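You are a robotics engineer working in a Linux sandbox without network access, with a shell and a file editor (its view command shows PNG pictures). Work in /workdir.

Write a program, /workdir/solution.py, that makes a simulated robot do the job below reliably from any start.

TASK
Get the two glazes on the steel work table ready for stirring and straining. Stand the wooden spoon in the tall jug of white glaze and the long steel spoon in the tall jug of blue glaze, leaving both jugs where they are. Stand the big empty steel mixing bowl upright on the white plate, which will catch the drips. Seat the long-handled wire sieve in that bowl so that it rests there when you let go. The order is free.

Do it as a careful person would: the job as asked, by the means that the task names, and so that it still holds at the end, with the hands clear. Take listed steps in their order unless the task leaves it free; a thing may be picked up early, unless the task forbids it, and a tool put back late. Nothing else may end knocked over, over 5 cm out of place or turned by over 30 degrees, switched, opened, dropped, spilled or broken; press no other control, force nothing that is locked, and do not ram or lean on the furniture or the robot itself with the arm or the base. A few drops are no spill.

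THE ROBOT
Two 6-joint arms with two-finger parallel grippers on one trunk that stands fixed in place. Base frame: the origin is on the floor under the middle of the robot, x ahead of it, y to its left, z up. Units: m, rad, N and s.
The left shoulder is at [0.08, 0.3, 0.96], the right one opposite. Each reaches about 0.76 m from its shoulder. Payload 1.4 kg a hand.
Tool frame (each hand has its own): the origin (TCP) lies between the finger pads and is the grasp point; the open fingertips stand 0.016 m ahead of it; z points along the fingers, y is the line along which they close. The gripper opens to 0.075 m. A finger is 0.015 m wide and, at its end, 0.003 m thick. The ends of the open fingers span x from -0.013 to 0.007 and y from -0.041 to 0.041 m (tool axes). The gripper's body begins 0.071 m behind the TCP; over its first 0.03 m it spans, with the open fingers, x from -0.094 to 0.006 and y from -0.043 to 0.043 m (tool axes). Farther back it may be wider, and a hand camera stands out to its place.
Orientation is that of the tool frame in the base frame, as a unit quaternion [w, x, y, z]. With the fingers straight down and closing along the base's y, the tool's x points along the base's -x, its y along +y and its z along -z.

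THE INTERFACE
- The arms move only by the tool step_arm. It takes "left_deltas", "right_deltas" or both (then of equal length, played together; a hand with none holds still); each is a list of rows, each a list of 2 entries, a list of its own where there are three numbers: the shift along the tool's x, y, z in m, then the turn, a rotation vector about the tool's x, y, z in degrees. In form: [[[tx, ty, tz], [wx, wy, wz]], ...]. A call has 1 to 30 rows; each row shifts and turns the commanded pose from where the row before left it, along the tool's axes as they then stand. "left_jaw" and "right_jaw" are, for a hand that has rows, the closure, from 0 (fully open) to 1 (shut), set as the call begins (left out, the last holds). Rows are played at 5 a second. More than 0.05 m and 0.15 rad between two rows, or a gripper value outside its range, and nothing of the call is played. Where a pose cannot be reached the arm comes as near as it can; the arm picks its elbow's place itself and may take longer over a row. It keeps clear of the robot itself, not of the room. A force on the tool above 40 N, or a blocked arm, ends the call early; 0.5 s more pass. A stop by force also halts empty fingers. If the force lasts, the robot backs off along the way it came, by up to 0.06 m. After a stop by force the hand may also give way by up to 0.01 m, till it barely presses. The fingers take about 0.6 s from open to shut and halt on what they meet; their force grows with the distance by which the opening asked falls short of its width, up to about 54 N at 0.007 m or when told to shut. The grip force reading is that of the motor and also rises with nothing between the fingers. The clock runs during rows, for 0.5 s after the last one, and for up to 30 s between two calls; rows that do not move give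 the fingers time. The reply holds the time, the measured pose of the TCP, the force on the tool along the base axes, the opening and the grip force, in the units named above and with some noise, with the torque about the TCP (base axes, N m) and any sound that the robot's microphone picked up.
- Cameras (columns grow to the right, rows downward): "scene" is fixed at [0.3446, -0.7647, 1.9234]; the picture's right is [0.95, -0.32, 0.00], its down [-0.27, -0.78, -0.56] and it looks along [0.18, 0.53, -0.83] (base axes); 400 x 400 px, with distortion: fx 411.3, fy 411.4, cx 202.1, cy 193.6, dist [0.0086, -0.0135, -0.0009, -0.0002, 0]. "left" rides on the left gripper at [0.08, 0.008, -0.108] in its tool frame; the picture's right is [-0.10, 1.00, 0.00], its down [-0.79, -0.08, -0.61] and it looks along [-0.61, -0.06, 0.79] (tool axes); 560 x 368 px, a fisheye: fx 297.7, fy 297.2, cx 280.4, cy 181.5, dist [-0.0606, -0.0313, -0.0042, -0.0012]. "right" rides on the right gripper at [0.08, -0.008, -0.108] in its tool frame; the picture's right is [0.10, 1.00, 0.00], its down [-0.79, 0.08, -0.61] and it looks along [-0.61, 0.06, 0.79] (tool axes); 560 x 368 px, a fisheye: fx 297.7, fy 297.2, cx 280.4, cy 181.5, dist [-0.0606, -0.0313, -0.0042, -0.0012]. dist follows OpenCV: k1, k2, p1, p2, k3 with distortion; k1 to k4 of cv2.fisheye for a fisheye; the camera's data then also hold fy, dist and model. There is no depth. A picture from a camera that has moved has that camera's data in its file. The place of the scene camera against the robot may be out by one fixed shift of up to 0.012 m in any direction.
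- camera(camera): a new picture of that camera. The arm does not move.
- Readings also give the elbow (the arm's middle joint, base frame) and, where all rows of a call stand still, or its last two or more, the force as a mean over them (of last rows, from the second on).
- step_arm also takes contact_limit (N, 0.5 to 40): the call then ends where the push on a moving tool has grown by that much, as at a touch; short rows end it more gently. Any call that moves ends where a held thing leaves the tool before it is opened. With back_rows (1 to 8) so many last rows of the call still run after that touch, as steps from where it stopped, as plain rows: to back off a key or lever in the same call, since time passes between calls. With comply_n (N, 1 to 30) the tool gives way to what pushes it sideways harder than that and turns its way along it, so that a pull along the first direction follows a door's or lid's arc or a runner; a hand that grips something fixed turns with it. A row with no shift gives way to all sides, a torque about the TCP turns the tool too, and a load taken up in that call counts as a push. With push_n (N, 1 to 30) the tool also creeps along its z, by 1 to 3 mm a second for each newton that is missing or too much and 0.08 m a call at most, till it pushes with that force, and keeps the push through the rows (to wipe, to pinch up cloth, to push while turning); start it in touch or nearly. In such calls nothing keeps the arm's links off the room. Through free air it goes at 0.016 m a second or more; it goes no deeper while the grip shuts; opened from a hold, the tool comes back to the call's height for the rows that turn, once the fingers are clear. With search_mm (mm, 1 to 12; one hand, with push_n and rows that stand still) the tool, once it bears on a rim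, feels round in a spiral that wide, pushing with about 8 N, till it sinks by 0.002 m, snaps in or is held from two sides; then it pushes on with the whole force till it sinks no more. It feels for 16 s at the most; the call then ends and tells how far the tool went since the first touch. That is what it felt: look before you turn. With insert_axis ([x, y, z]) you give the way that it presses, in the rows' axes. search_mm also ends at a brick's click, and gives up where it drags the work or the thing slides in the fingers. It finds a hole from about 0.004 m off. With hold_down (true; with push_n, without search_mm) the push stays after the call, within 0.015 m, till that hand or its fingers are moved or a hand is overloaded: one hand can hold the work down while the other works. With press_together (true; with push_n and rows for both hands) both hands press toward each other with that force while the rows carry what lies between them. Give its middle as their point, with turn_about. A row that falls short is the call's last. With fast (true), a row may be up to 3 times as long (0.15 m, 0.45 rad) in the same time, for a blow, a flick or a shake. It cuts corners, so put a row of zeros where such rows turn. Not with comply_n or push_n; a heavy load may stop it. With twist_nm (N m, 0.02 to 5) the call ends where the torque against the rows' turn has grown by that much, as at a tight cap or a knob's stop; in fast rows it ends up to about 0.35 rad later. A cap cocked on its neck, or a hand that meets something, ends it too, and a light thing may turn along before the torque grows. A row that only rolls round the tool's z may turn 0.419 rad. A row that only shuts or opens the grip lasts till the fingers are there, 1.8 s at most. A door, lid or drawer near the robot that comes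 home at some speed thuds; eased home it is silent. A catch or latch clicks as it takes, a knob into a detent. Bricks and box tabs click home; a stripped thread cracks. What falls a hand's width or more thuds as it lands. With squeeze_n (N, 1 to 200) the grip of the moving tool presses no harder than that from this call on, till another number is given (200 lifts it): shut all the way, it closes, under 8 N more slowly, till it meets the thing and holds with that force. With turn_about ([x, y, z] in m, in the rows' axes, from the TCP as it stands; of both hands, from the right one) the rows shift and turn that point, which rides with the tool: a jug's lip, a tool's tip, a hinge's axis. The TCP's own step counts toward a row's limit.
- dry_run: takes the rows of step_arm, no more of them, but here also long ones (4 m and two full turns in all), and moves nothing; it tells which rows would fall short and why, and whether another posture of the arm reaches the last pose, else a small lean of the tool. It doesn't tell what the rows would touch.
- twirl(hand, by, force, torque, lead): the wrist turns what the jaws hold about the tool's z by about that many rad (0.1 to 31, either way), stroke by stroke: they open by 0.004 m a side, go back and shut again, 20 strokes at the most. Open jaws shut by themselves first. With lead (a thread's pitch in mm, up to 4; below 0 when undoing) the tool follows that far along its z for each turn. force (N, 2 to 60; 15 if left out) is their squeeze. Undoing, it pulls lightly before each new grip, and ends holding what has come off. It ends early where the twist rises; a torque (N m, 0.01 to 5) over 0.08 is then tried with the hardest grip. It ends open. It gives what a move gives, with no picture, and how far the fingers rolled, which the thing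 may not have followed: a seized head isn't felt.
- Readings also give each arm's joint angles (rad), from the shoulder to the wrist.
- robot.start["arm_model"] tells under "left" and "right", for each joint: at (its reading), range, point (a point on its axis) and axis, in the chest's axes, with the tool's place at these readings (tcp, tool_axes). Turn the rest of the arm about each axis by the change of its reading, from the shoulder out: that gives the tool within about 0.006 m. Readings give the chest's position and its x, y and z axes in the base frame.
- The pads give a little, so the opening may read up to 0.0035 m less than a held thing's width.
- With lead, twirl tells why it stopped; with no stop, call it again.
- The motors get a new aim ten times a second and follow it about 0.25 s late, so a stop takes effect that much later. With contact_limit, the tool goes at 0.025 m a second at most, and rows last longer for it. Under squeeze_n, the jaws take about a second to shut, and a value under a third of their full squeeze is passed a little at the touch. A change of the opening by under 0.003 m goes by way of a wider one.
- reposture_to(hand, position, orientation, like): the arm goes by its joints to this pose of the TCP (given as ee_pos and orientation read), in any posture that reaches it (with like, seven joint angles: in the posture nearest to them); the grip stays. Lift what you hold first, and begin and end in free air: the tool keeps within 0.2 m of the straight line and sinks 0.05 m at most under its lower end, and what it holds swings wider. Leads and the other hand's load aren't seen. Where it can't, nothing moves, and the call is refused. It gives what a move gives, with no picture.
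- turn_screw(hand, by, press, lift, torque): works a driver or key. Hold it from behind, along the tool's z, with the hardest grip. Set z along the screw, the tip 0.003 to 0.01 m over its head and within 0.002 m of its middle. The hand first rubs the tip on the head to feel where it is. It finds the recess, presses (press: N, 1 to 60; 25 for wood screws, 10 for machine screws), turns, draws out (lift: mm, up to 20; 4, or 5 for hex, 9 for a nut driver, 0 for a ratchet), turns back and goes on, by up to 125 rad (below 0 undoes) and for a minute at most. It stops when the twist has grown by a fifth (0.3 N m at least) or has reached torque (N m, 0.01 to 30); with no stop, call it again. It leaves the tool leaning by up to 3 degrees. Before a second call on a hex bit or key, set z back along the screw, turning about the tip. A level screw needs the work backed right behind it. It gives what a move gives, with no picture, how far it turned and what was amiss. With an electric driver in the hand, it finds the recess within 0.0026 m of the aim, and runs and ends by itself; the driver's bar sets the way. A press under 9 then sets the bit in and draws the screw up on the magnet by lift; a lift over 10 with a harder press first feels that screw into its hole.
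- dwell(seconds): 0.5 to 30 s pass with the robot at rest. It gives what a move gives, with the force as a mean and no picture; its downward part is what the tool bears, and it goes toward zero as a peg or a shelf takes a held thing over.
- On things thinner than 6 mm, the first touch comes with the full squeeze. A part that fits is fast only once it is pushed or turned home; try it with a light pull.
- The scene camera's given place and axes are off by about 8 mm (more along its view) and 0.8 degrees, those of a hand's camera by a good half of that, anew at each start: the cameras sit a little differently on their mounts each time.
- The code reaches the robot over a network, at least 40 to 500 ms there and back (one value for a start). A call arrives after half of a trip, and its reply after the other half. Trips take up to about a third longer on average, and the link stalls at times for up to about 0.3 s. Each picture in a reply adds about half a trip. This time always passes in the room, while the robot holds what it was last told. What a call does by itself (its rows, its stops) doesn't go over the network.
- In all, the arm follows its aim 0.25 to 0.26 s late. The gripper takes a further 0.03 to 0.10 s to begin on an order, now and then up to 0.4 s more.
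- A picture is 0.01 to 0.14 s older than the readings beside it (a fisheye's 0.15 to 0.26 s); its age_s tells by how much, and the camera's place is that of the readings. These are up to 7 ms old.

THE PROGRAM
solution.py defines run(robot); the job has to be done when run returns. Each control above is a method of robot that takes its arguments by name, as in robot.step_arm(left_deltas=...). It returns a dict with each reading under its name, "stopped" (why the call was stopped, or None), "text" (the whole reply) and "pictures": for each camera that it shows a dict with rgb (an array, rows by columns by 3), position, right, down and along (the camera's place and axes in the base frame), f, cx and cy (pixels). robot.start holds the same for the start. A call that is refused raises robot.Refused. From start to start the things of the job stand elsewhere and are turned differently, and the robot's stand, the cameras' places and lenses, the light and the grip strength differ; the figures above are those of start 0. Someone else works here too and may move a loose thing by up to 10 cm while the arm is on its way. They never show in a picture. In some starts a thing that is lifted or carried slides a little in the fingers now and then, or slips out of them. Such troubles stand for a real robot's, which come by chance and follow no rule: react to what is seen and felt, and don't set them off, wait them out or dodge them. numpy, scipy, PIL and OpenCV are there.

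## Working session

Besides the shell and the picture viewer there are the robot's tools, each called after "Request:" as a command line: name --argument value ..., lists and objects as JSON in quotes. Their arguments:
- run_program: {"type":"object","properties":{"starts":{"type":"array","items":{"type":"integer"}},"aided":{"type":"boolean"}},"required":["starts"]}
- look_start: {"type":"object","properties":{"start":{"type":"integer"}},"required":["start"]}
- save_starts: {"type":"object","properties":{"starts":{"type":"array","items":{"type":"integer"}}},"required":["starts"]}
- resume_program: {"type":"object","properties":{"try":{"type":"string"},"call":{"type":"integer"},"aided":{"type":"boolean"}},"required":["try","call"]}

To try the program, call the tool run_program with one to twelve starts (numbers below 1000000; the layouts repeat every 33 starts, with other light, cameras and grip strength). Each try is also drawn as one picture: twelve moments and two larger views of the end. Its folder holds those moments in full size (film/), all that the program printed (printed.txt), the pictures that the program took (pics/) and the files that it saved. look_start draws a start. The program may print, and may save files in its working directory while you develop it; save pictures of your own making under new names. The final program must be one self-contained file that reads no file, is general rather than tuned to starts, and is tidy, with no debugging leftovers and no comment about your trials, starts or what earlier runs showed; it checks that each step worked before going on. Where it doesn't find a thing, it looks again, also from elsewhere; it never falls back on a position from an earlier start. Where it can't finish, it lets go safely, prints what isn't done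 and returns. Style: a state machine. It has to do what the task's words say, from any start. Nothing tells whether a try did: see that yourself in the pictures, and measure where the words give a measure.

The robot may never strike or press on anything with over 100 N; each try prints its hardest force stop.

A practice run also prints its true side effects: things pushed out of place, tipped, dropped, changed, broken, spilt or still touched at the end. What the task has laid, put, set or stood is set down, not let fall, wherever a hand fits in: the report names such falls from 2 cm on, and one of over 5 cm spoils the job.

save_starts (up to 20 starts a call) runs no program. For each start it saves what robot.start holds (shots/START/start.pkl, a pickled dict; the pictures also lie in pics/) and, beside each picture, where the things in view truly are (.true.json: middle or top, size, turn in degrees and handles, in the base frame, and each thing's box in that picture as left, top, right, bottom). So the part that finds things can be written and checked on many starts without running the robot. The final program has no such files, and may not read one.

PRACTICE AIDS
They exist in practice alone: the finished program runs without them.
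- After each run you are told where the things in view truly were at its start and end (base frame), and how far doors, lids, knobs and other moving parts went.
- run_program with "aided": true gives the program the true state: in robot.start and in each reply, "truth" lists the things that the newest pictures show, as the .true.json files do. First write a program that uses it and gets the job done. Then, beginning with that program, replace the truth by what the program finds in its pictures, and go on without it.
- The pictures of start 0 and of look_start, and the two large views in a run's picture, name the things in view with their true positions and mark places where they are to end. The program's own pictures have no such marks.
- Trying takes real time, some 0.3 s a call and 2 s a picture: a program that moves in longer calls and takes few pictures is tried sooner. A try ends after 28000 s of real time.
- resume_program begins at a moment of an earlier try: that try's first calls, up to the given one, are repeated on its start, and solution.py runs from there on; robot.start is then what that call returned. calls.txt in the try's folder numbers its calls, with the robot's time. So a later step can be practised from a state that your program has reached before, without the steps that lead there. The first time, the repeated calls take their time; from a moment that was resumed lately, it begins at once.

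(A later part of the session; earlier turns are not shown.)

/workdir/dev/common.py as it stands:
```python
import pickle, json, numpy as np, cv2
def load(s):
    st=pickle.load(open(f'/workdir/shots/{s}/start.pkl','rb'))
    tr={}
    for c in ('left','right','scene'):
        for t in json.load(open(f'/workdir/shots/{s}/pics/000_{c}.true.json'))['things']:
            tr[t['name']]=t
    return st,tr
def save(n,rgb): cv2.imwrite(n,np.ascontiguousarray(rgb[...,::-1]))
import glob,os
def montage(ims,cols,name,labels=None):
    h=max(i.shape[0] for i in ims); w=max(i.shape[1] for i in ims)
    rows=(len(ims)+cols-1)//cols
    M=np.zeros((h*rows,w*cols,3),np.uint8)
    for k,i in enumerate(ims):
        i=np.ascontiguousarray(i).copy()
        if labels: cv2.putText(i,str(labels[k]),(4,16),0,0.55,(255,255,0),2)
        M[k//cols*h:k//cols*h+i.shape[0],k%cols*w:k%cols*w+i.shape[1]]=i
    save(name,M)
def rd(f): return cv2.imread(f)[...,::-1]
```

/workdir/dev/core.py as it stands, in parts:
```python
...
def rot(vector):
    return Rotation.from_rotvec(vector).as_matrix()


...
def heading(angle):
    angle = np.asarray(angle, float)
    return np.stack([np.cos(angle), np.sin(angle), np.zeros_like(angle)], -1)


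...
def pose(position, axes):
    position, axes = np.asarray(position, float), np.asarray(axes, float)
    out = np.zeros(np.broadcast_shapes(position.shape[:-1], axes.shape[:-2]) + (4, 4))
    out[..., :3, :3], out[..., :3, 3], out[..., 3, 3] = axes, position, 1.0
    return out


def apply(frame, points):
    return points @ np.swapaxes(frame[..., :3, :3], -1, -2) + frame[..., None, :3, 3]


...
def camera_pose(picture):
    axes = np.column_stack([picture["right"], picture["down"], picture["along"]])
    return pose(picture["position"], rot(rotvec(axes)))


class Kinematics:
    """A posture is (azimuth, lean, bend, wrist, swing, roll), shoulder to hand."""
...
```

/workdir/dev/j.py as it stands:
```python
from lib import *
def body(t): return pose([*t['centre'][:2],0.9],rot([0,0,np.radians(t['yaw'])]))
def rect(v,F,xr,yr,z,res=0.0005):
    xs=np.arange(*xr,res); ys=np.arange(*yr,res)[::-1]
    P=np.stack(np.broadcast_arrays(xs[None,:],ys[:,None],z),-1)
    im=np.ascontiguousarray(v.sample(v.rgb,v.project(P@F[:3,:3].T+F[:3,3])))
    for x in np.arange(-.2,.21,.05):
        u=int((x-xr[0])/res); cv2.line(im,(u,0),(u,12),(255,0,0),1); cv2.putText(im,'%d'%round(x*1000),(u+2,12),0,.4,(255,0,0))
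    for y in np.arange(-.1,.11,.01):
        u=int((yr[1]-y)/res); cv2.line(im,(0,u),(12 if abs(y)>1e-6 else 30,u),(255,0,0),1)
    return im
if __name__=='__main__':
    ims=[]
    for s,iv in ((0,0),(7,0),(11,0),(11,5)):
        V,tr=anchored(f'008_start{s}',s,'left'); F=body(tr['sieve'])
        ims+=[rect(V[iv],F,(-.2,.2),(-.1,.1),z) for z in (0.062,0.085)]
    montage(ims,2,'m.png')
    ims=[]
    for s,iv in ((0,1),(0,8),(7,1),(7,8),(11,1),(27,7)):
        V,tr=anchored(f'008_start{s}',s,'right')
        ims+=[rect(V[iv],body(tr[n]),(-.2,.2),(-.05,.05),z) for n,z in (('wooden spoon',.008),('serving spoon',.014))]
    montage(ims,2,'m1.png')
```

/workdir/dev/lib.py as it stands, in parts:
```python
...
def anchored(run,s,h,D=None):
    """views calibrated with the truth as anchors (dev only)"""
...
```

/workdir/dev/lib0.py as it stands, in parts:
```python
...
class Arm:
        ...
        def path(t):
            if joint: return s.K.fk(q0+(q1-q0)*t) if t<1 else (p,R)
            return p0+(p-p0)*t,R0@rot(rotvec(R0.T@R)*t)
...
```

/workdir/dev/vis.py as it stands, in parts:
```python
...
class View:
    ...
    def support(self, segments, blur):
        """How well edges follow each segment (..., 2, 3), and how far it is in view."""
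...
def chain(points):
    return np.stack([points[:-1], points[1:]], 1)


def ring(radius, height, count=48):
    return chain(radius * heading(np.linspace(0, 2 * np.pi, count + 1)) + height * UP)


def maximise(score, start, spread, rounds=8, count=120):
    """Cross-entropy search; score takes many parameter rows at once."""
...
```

View /workdir/dev/m.png

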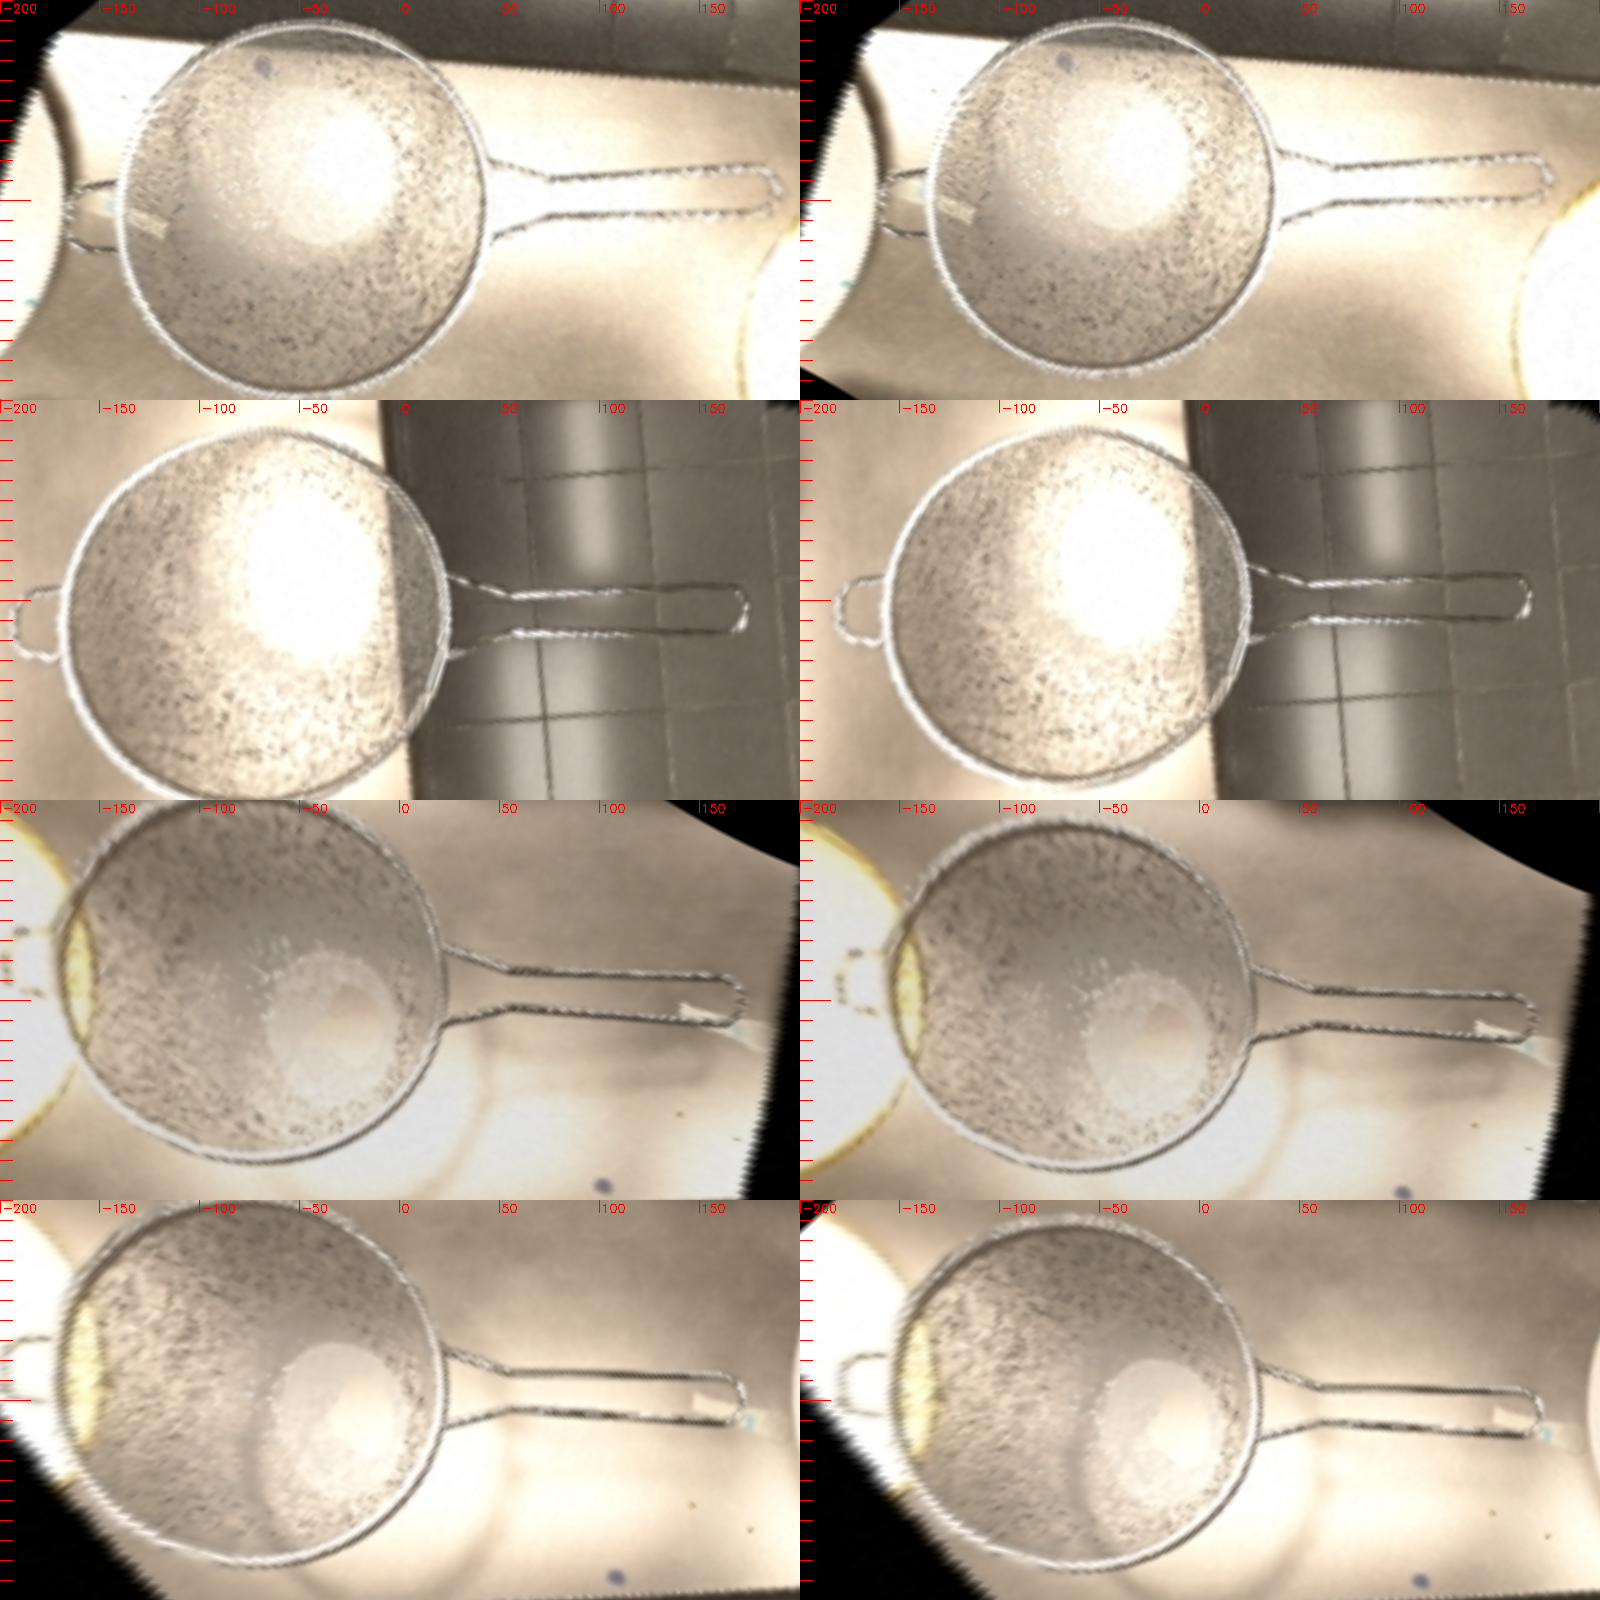

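View /workdir/dev/m1.png

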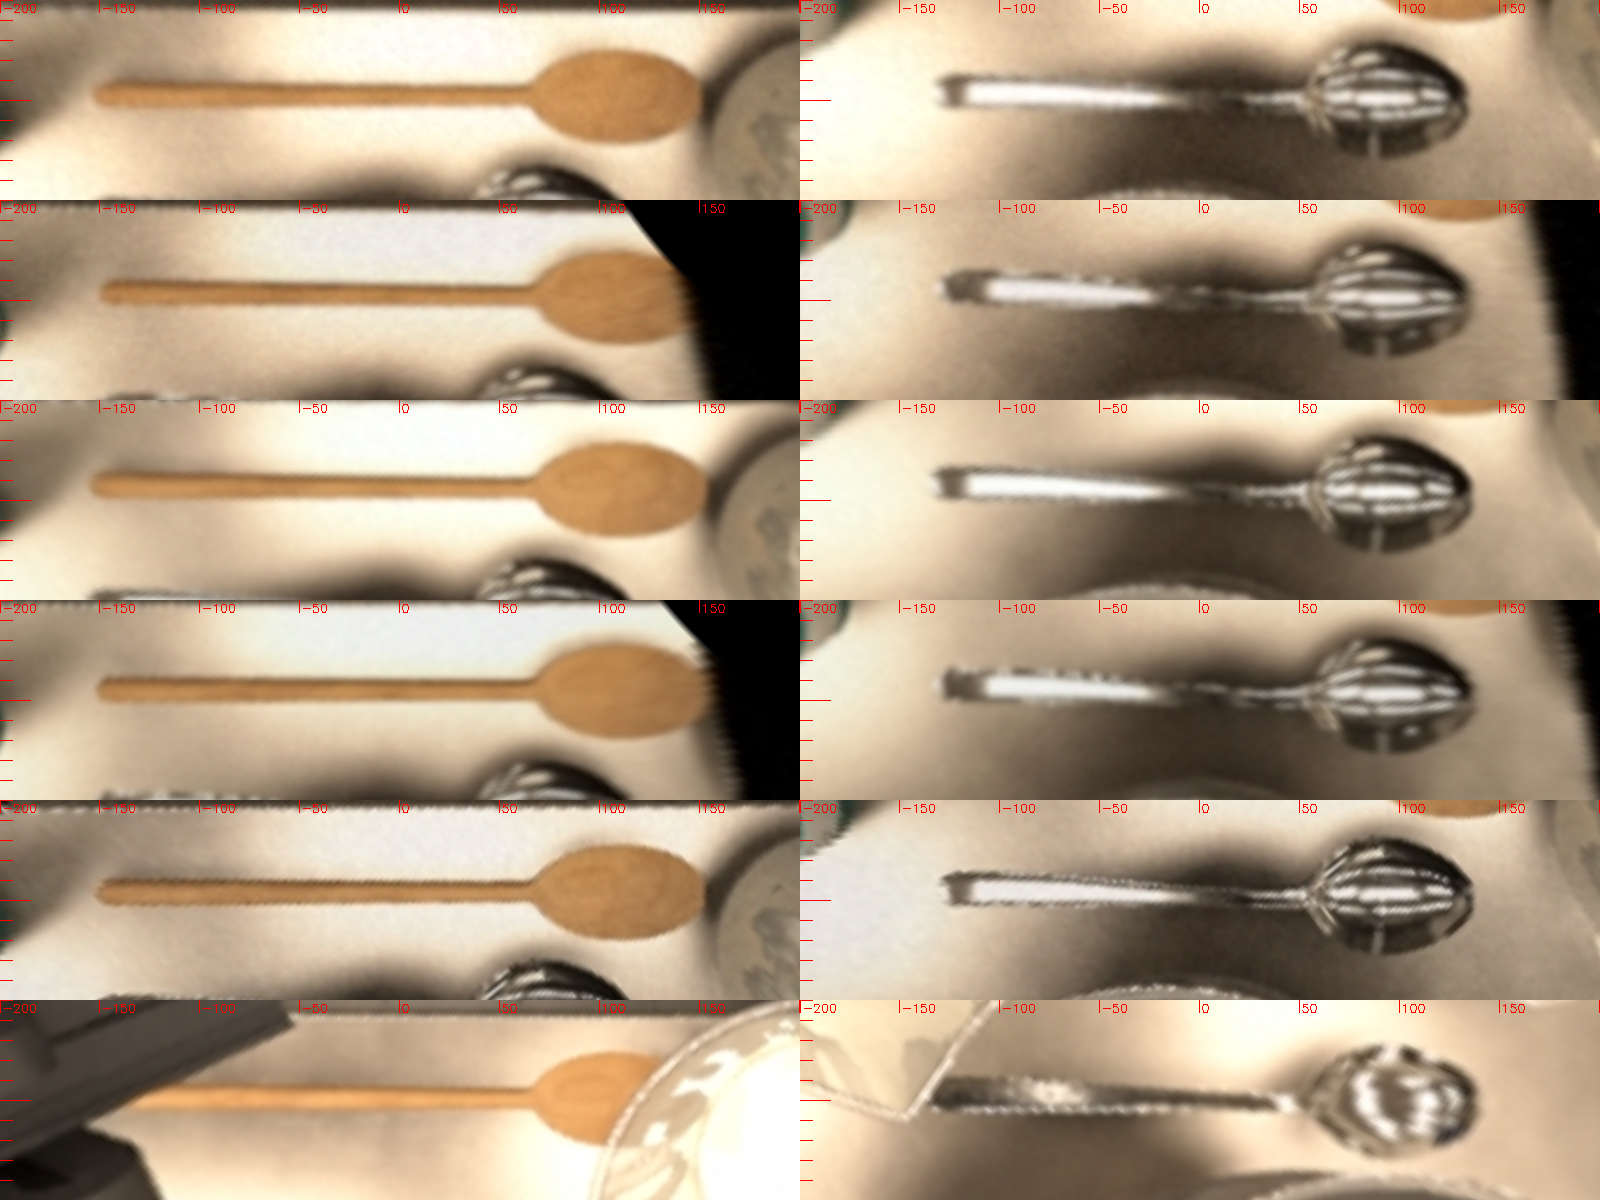

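```bash
cd /workdir/dev; cat > k.py <<'EOF'
from j import *
def sieve(p):
    z0,sl,za,zb,cx,r=p
    rim=r*heading(np.linspace(0,2*np.pi,49)); rim[:,2]=z0+sl*rim[:,0]; rim[:,0]+=cx
    xs=np.linspace(.055,.16,12); w=np.interp(xs,[.055,.16],[.0095,.012]); z=np.interp(xs,[.055,.173],[za,zb])
    return np.vstack([chain(rim),chain(np.c_[xs,w,z]),chain(np.c_[xs,-w,z])])
for s in (0,1,7,11,27,32):
    V,tr=anchored(f'008_start{s}',s,'left'); F=body(tr['sieve'])
    y=np.r_[.08,0,.065,.06,-.061,.083,0,0]
    for blur,k in ((4,1),(2,.5),(1.2,.25)):
        def sc(X):
            S=np.array([apply(F@pose([0,x[6],0],rot([0,0,x[7]])),sieve(x[:6]).reshape(-1,3)).reshape(-1,2,3) for x in X])
            return sum(v.support(S,blur)[0].sum(-1) for v in V)
        y=maximise(sc,y,np.array([.008,.08,.01,.01,.006,.002,.006,.02])*k,10,150)
    print(s,(y*1000).round(1))
ims=[]
for s,iv in ((0,2),(0,6),(7,2),(7,6),(11,2),(27,6)):
    V,tr=anchored(f'008_start{s}',s,'right')
    ims+=[rect(V[iv],body(tr[n]),(-.1,.1),(-.1,.1),z) for n,z in (('white glaze jug',.201),('blue glaze jug',.198))]
montage(ims,4,'m1.png')
EOF
python k.py
```

```text
0 [ 70.  -90.   43.6  15.1 -48.9  91.2  -2.7 -18.7]
1 [  78.2 -103.6   62.9   56.6  -57.    89.5   -8.5   13.3]
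7 [ 85.8 -77.5  73.   60.  -62.7  88.1  -3.4   3.5]
11 [  87.7 -155.4   62.9   37.9  -59.    85.8    1.2   16.1]
27 [  66.5 -113.9   60.7   69.5  -67.1   90.5   -8.2    2.8]
32 [ 78.4 -88.6  96.1  79.7 -64.6  88.8   1.7  36.8]
```

View /workdir/dev/m1.png

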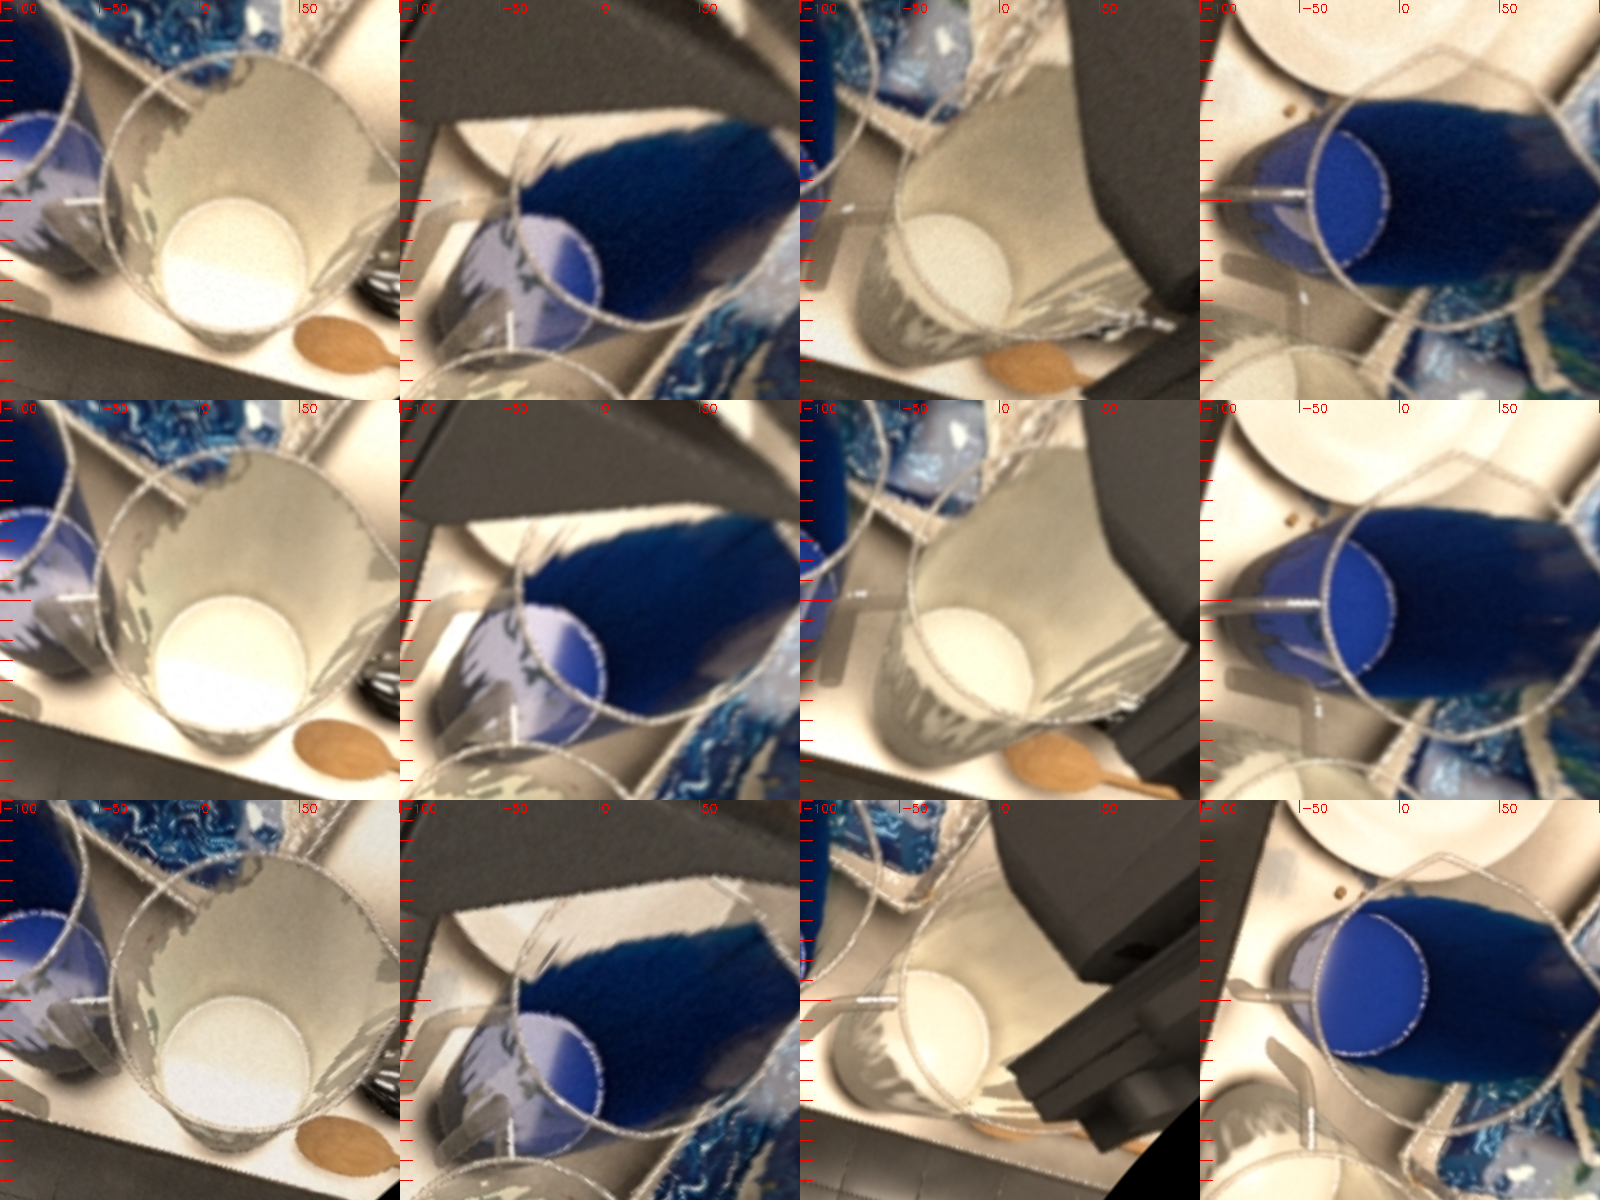

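```bash
cd /workdir/dev; cat > l.py <<'EOF'
from j import *
# bowl bottom circle / profile, jug liquid level and taper
for s in (0,1,7,11,27,32):
    V,tr=anchored(f'008_start{s}',s,'right')
    out=''
    for n,off,r,z in (('steel mixing bowl',0,.053,.003),('white glaze jug',.0185,.068,.201),('white glaze jug',.0185,.055,.075),('blue glaze jug',.02,.062,.198),('blue glaze jug',.02,.052,.065),('white plate',0,.08,.008)):
        F=body(tr[n]); y=np.r_[off,0,z,r]
        for blur,sp in ((4,.01),(2,.004),(1.2,.002)):
            def sc(X):
                S=(ring(1,0,48)[None]*X[:,3,None,None,None]+X[:,None,None,:3])@F[:3,:3].T+F[:3,3]
                return sum(v.support(S,blur)[0].sum(-1) for v in V)
            y=maximise(sc,y,[sp/2,sp/2,sp,sp/3])
        out+=' '+str((y*1000).round())
    print(s,out)
V,tr=anchored('008_start0',0,'right')
EOF
python l.py; python - <<'EOF'
import sys; sys.path.insert(0,'/workdir/dev')
from lib import *
st,tr=load(0); K=Kinematics(st,'right'); print(np.degrees(K.low),np.degrees(K.high))
K=Kinematics(st,'left'); print(np.degrees(K.low),np.degrees(K.high))
for s in range(0,40,3):
    st,tr=load(s)
    for h in ('left','right'):
        K=Kinematics(st,h); m=np.linalg.inv(K.home)@camera_pose(st['pictures'][h]); print(s,h,(m[:3,3]*1000).round(),m[:3,2].round(2),round(st['pictures'][h]['f']),end=' | ')
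    print()
EOF
```

```text
0  [-2. -1.  3. 58.] [ 16.   0. 202.  67.] [17. -1. 42. 61.] [ 22.   4. 200.  66.] [19.  2. 61. 57.] [ 14. -24. -12.  81.]
1  [-0.  5. 10. 56.] [ 19.   1. 211.  68.] [19. -1. 43. 63.] [ 20.   1. 208.  65.] [15. -0. 69. 57.] [-24.  22.  44.  79.]
7  [-1.  4.  7. 57.] [ 17.   1. 215.  67.] [18. -5. 57. 59.] [ 20.   1. 212.  64.] [16.  1. 72. 56.] [ 23. -29. -23.  84.]
11  [ 3.  2.  6. 56.] [ 21.   4. 207.  66.] [22.  0. 38. 63.] [ 22.  -3. 206.  65.] [17. -2. 67. 56.] [ 15. -31. -23.  85.]
27  [-0. -2.  6. 56.] [ 22.   4. 200.  69.] [16.  2. 23. 63.] [ 23.  -2. 200.  65.] [20.  0. 56. 57.] [ 17. -18. -25.  90.]
32  [-0. -1.  5. 58.] [ 16.   3. 205.  68.] [16. -1. 45. 61.] [ 25.   8. 201.  67.] [18.  5. 61. 57.] [ 32.   2. -17.  92.]
[-148.01  -88.    -11.76  -74.24  -88.   -118.01] [172.99 118.   161.24 101.76  88.   117.99]
[-173.    -88.02  -11.73  -74.24  -88.   -118.01] [148.   117.98 161.27 101.76  88.   117.99]
0 left [  80.    8. -108.] [-0.61 -0.06  0.79] 298 | 0 right [  80.   -8. -108.] [-0.61  0.06  0.79] 298 | 
3 left [  80.    8. -108.] [-0.61 -0.06  0.79] 298 | 3 right [  80.   -8. -108.] [-0.61  0.06  0.79] 298 | 
6 left [  80.    8. -108.] [-0.61 -0.06  0.79] 298 | 6 right [  80.   -8. -108.] [-0.61  0.06  0.79] 298 | 
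9 left [  80.    7. -107.] [-0.61 -0.06  0.79] 298 | 9 right [  80.   -8. -108.] [-0.61  0.06  0.79] 298 | 
12 left [  80.    8. -108.] [-0.61 -0.06  0.79] 298 | 12 right [  80.   -8. -108.] [-0.61  0.06  0.79] 298 | 
15 left [  80.    8. -108.] [-0.61 -0.06  0.79] 298 | 15 right [  80.   -8. -108.] [-0.61  0.06  0.79] 298 | 
18 left [  80.    8. -108.] [-0.61 -0.06  0.79] 298 | 18 right [  80.   -8. -108.] [-0.61  0.06  0.79] 298 | 
21 left [  80.    8. -108.] [-0.61 -0.06  0.79] 298 | 21 right [  80.   -8. -108.] [-0.61  0.06  0.79] 298 | 
24 left [  80.    8. -108.] [-0.61 -0.06  0.79] 298 | 24 right [  80.   -8. -108.] [-0.61  0.06  0.79] 298 | 
27 left [  80.    8. -107.] [-0.61 -0.06  0.79] 298 | 27 right [  80.   -8. -108.] [-0.61  0.06  0.79] 298 | 
30 left [  80.    8. -108.] [-0.61 -0.06  0.79] 298 | 30 right [  80.   -8. -108.] [-0.61  0.06  0.79] 298 | 
33 left [  80.    8. -108.] [-0.61 -0.06  0.79] 298 | 33 right [  80.   -8. -108.] [-0.61  0.06  0.79] 298 | 
36 left [  80.    7. -108.] [-0.61 -0.06  0.79] 298 | 36 right [  80.   -8. -108.] [-0.61  0.06  0.79] 298 | 
39 left [  80.    8. -108.] [-0.61 -0.06  0.79] 298 | 39 right [  80.   -8. -108.] [-0.61  0.06  0.79] 298 | 
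```

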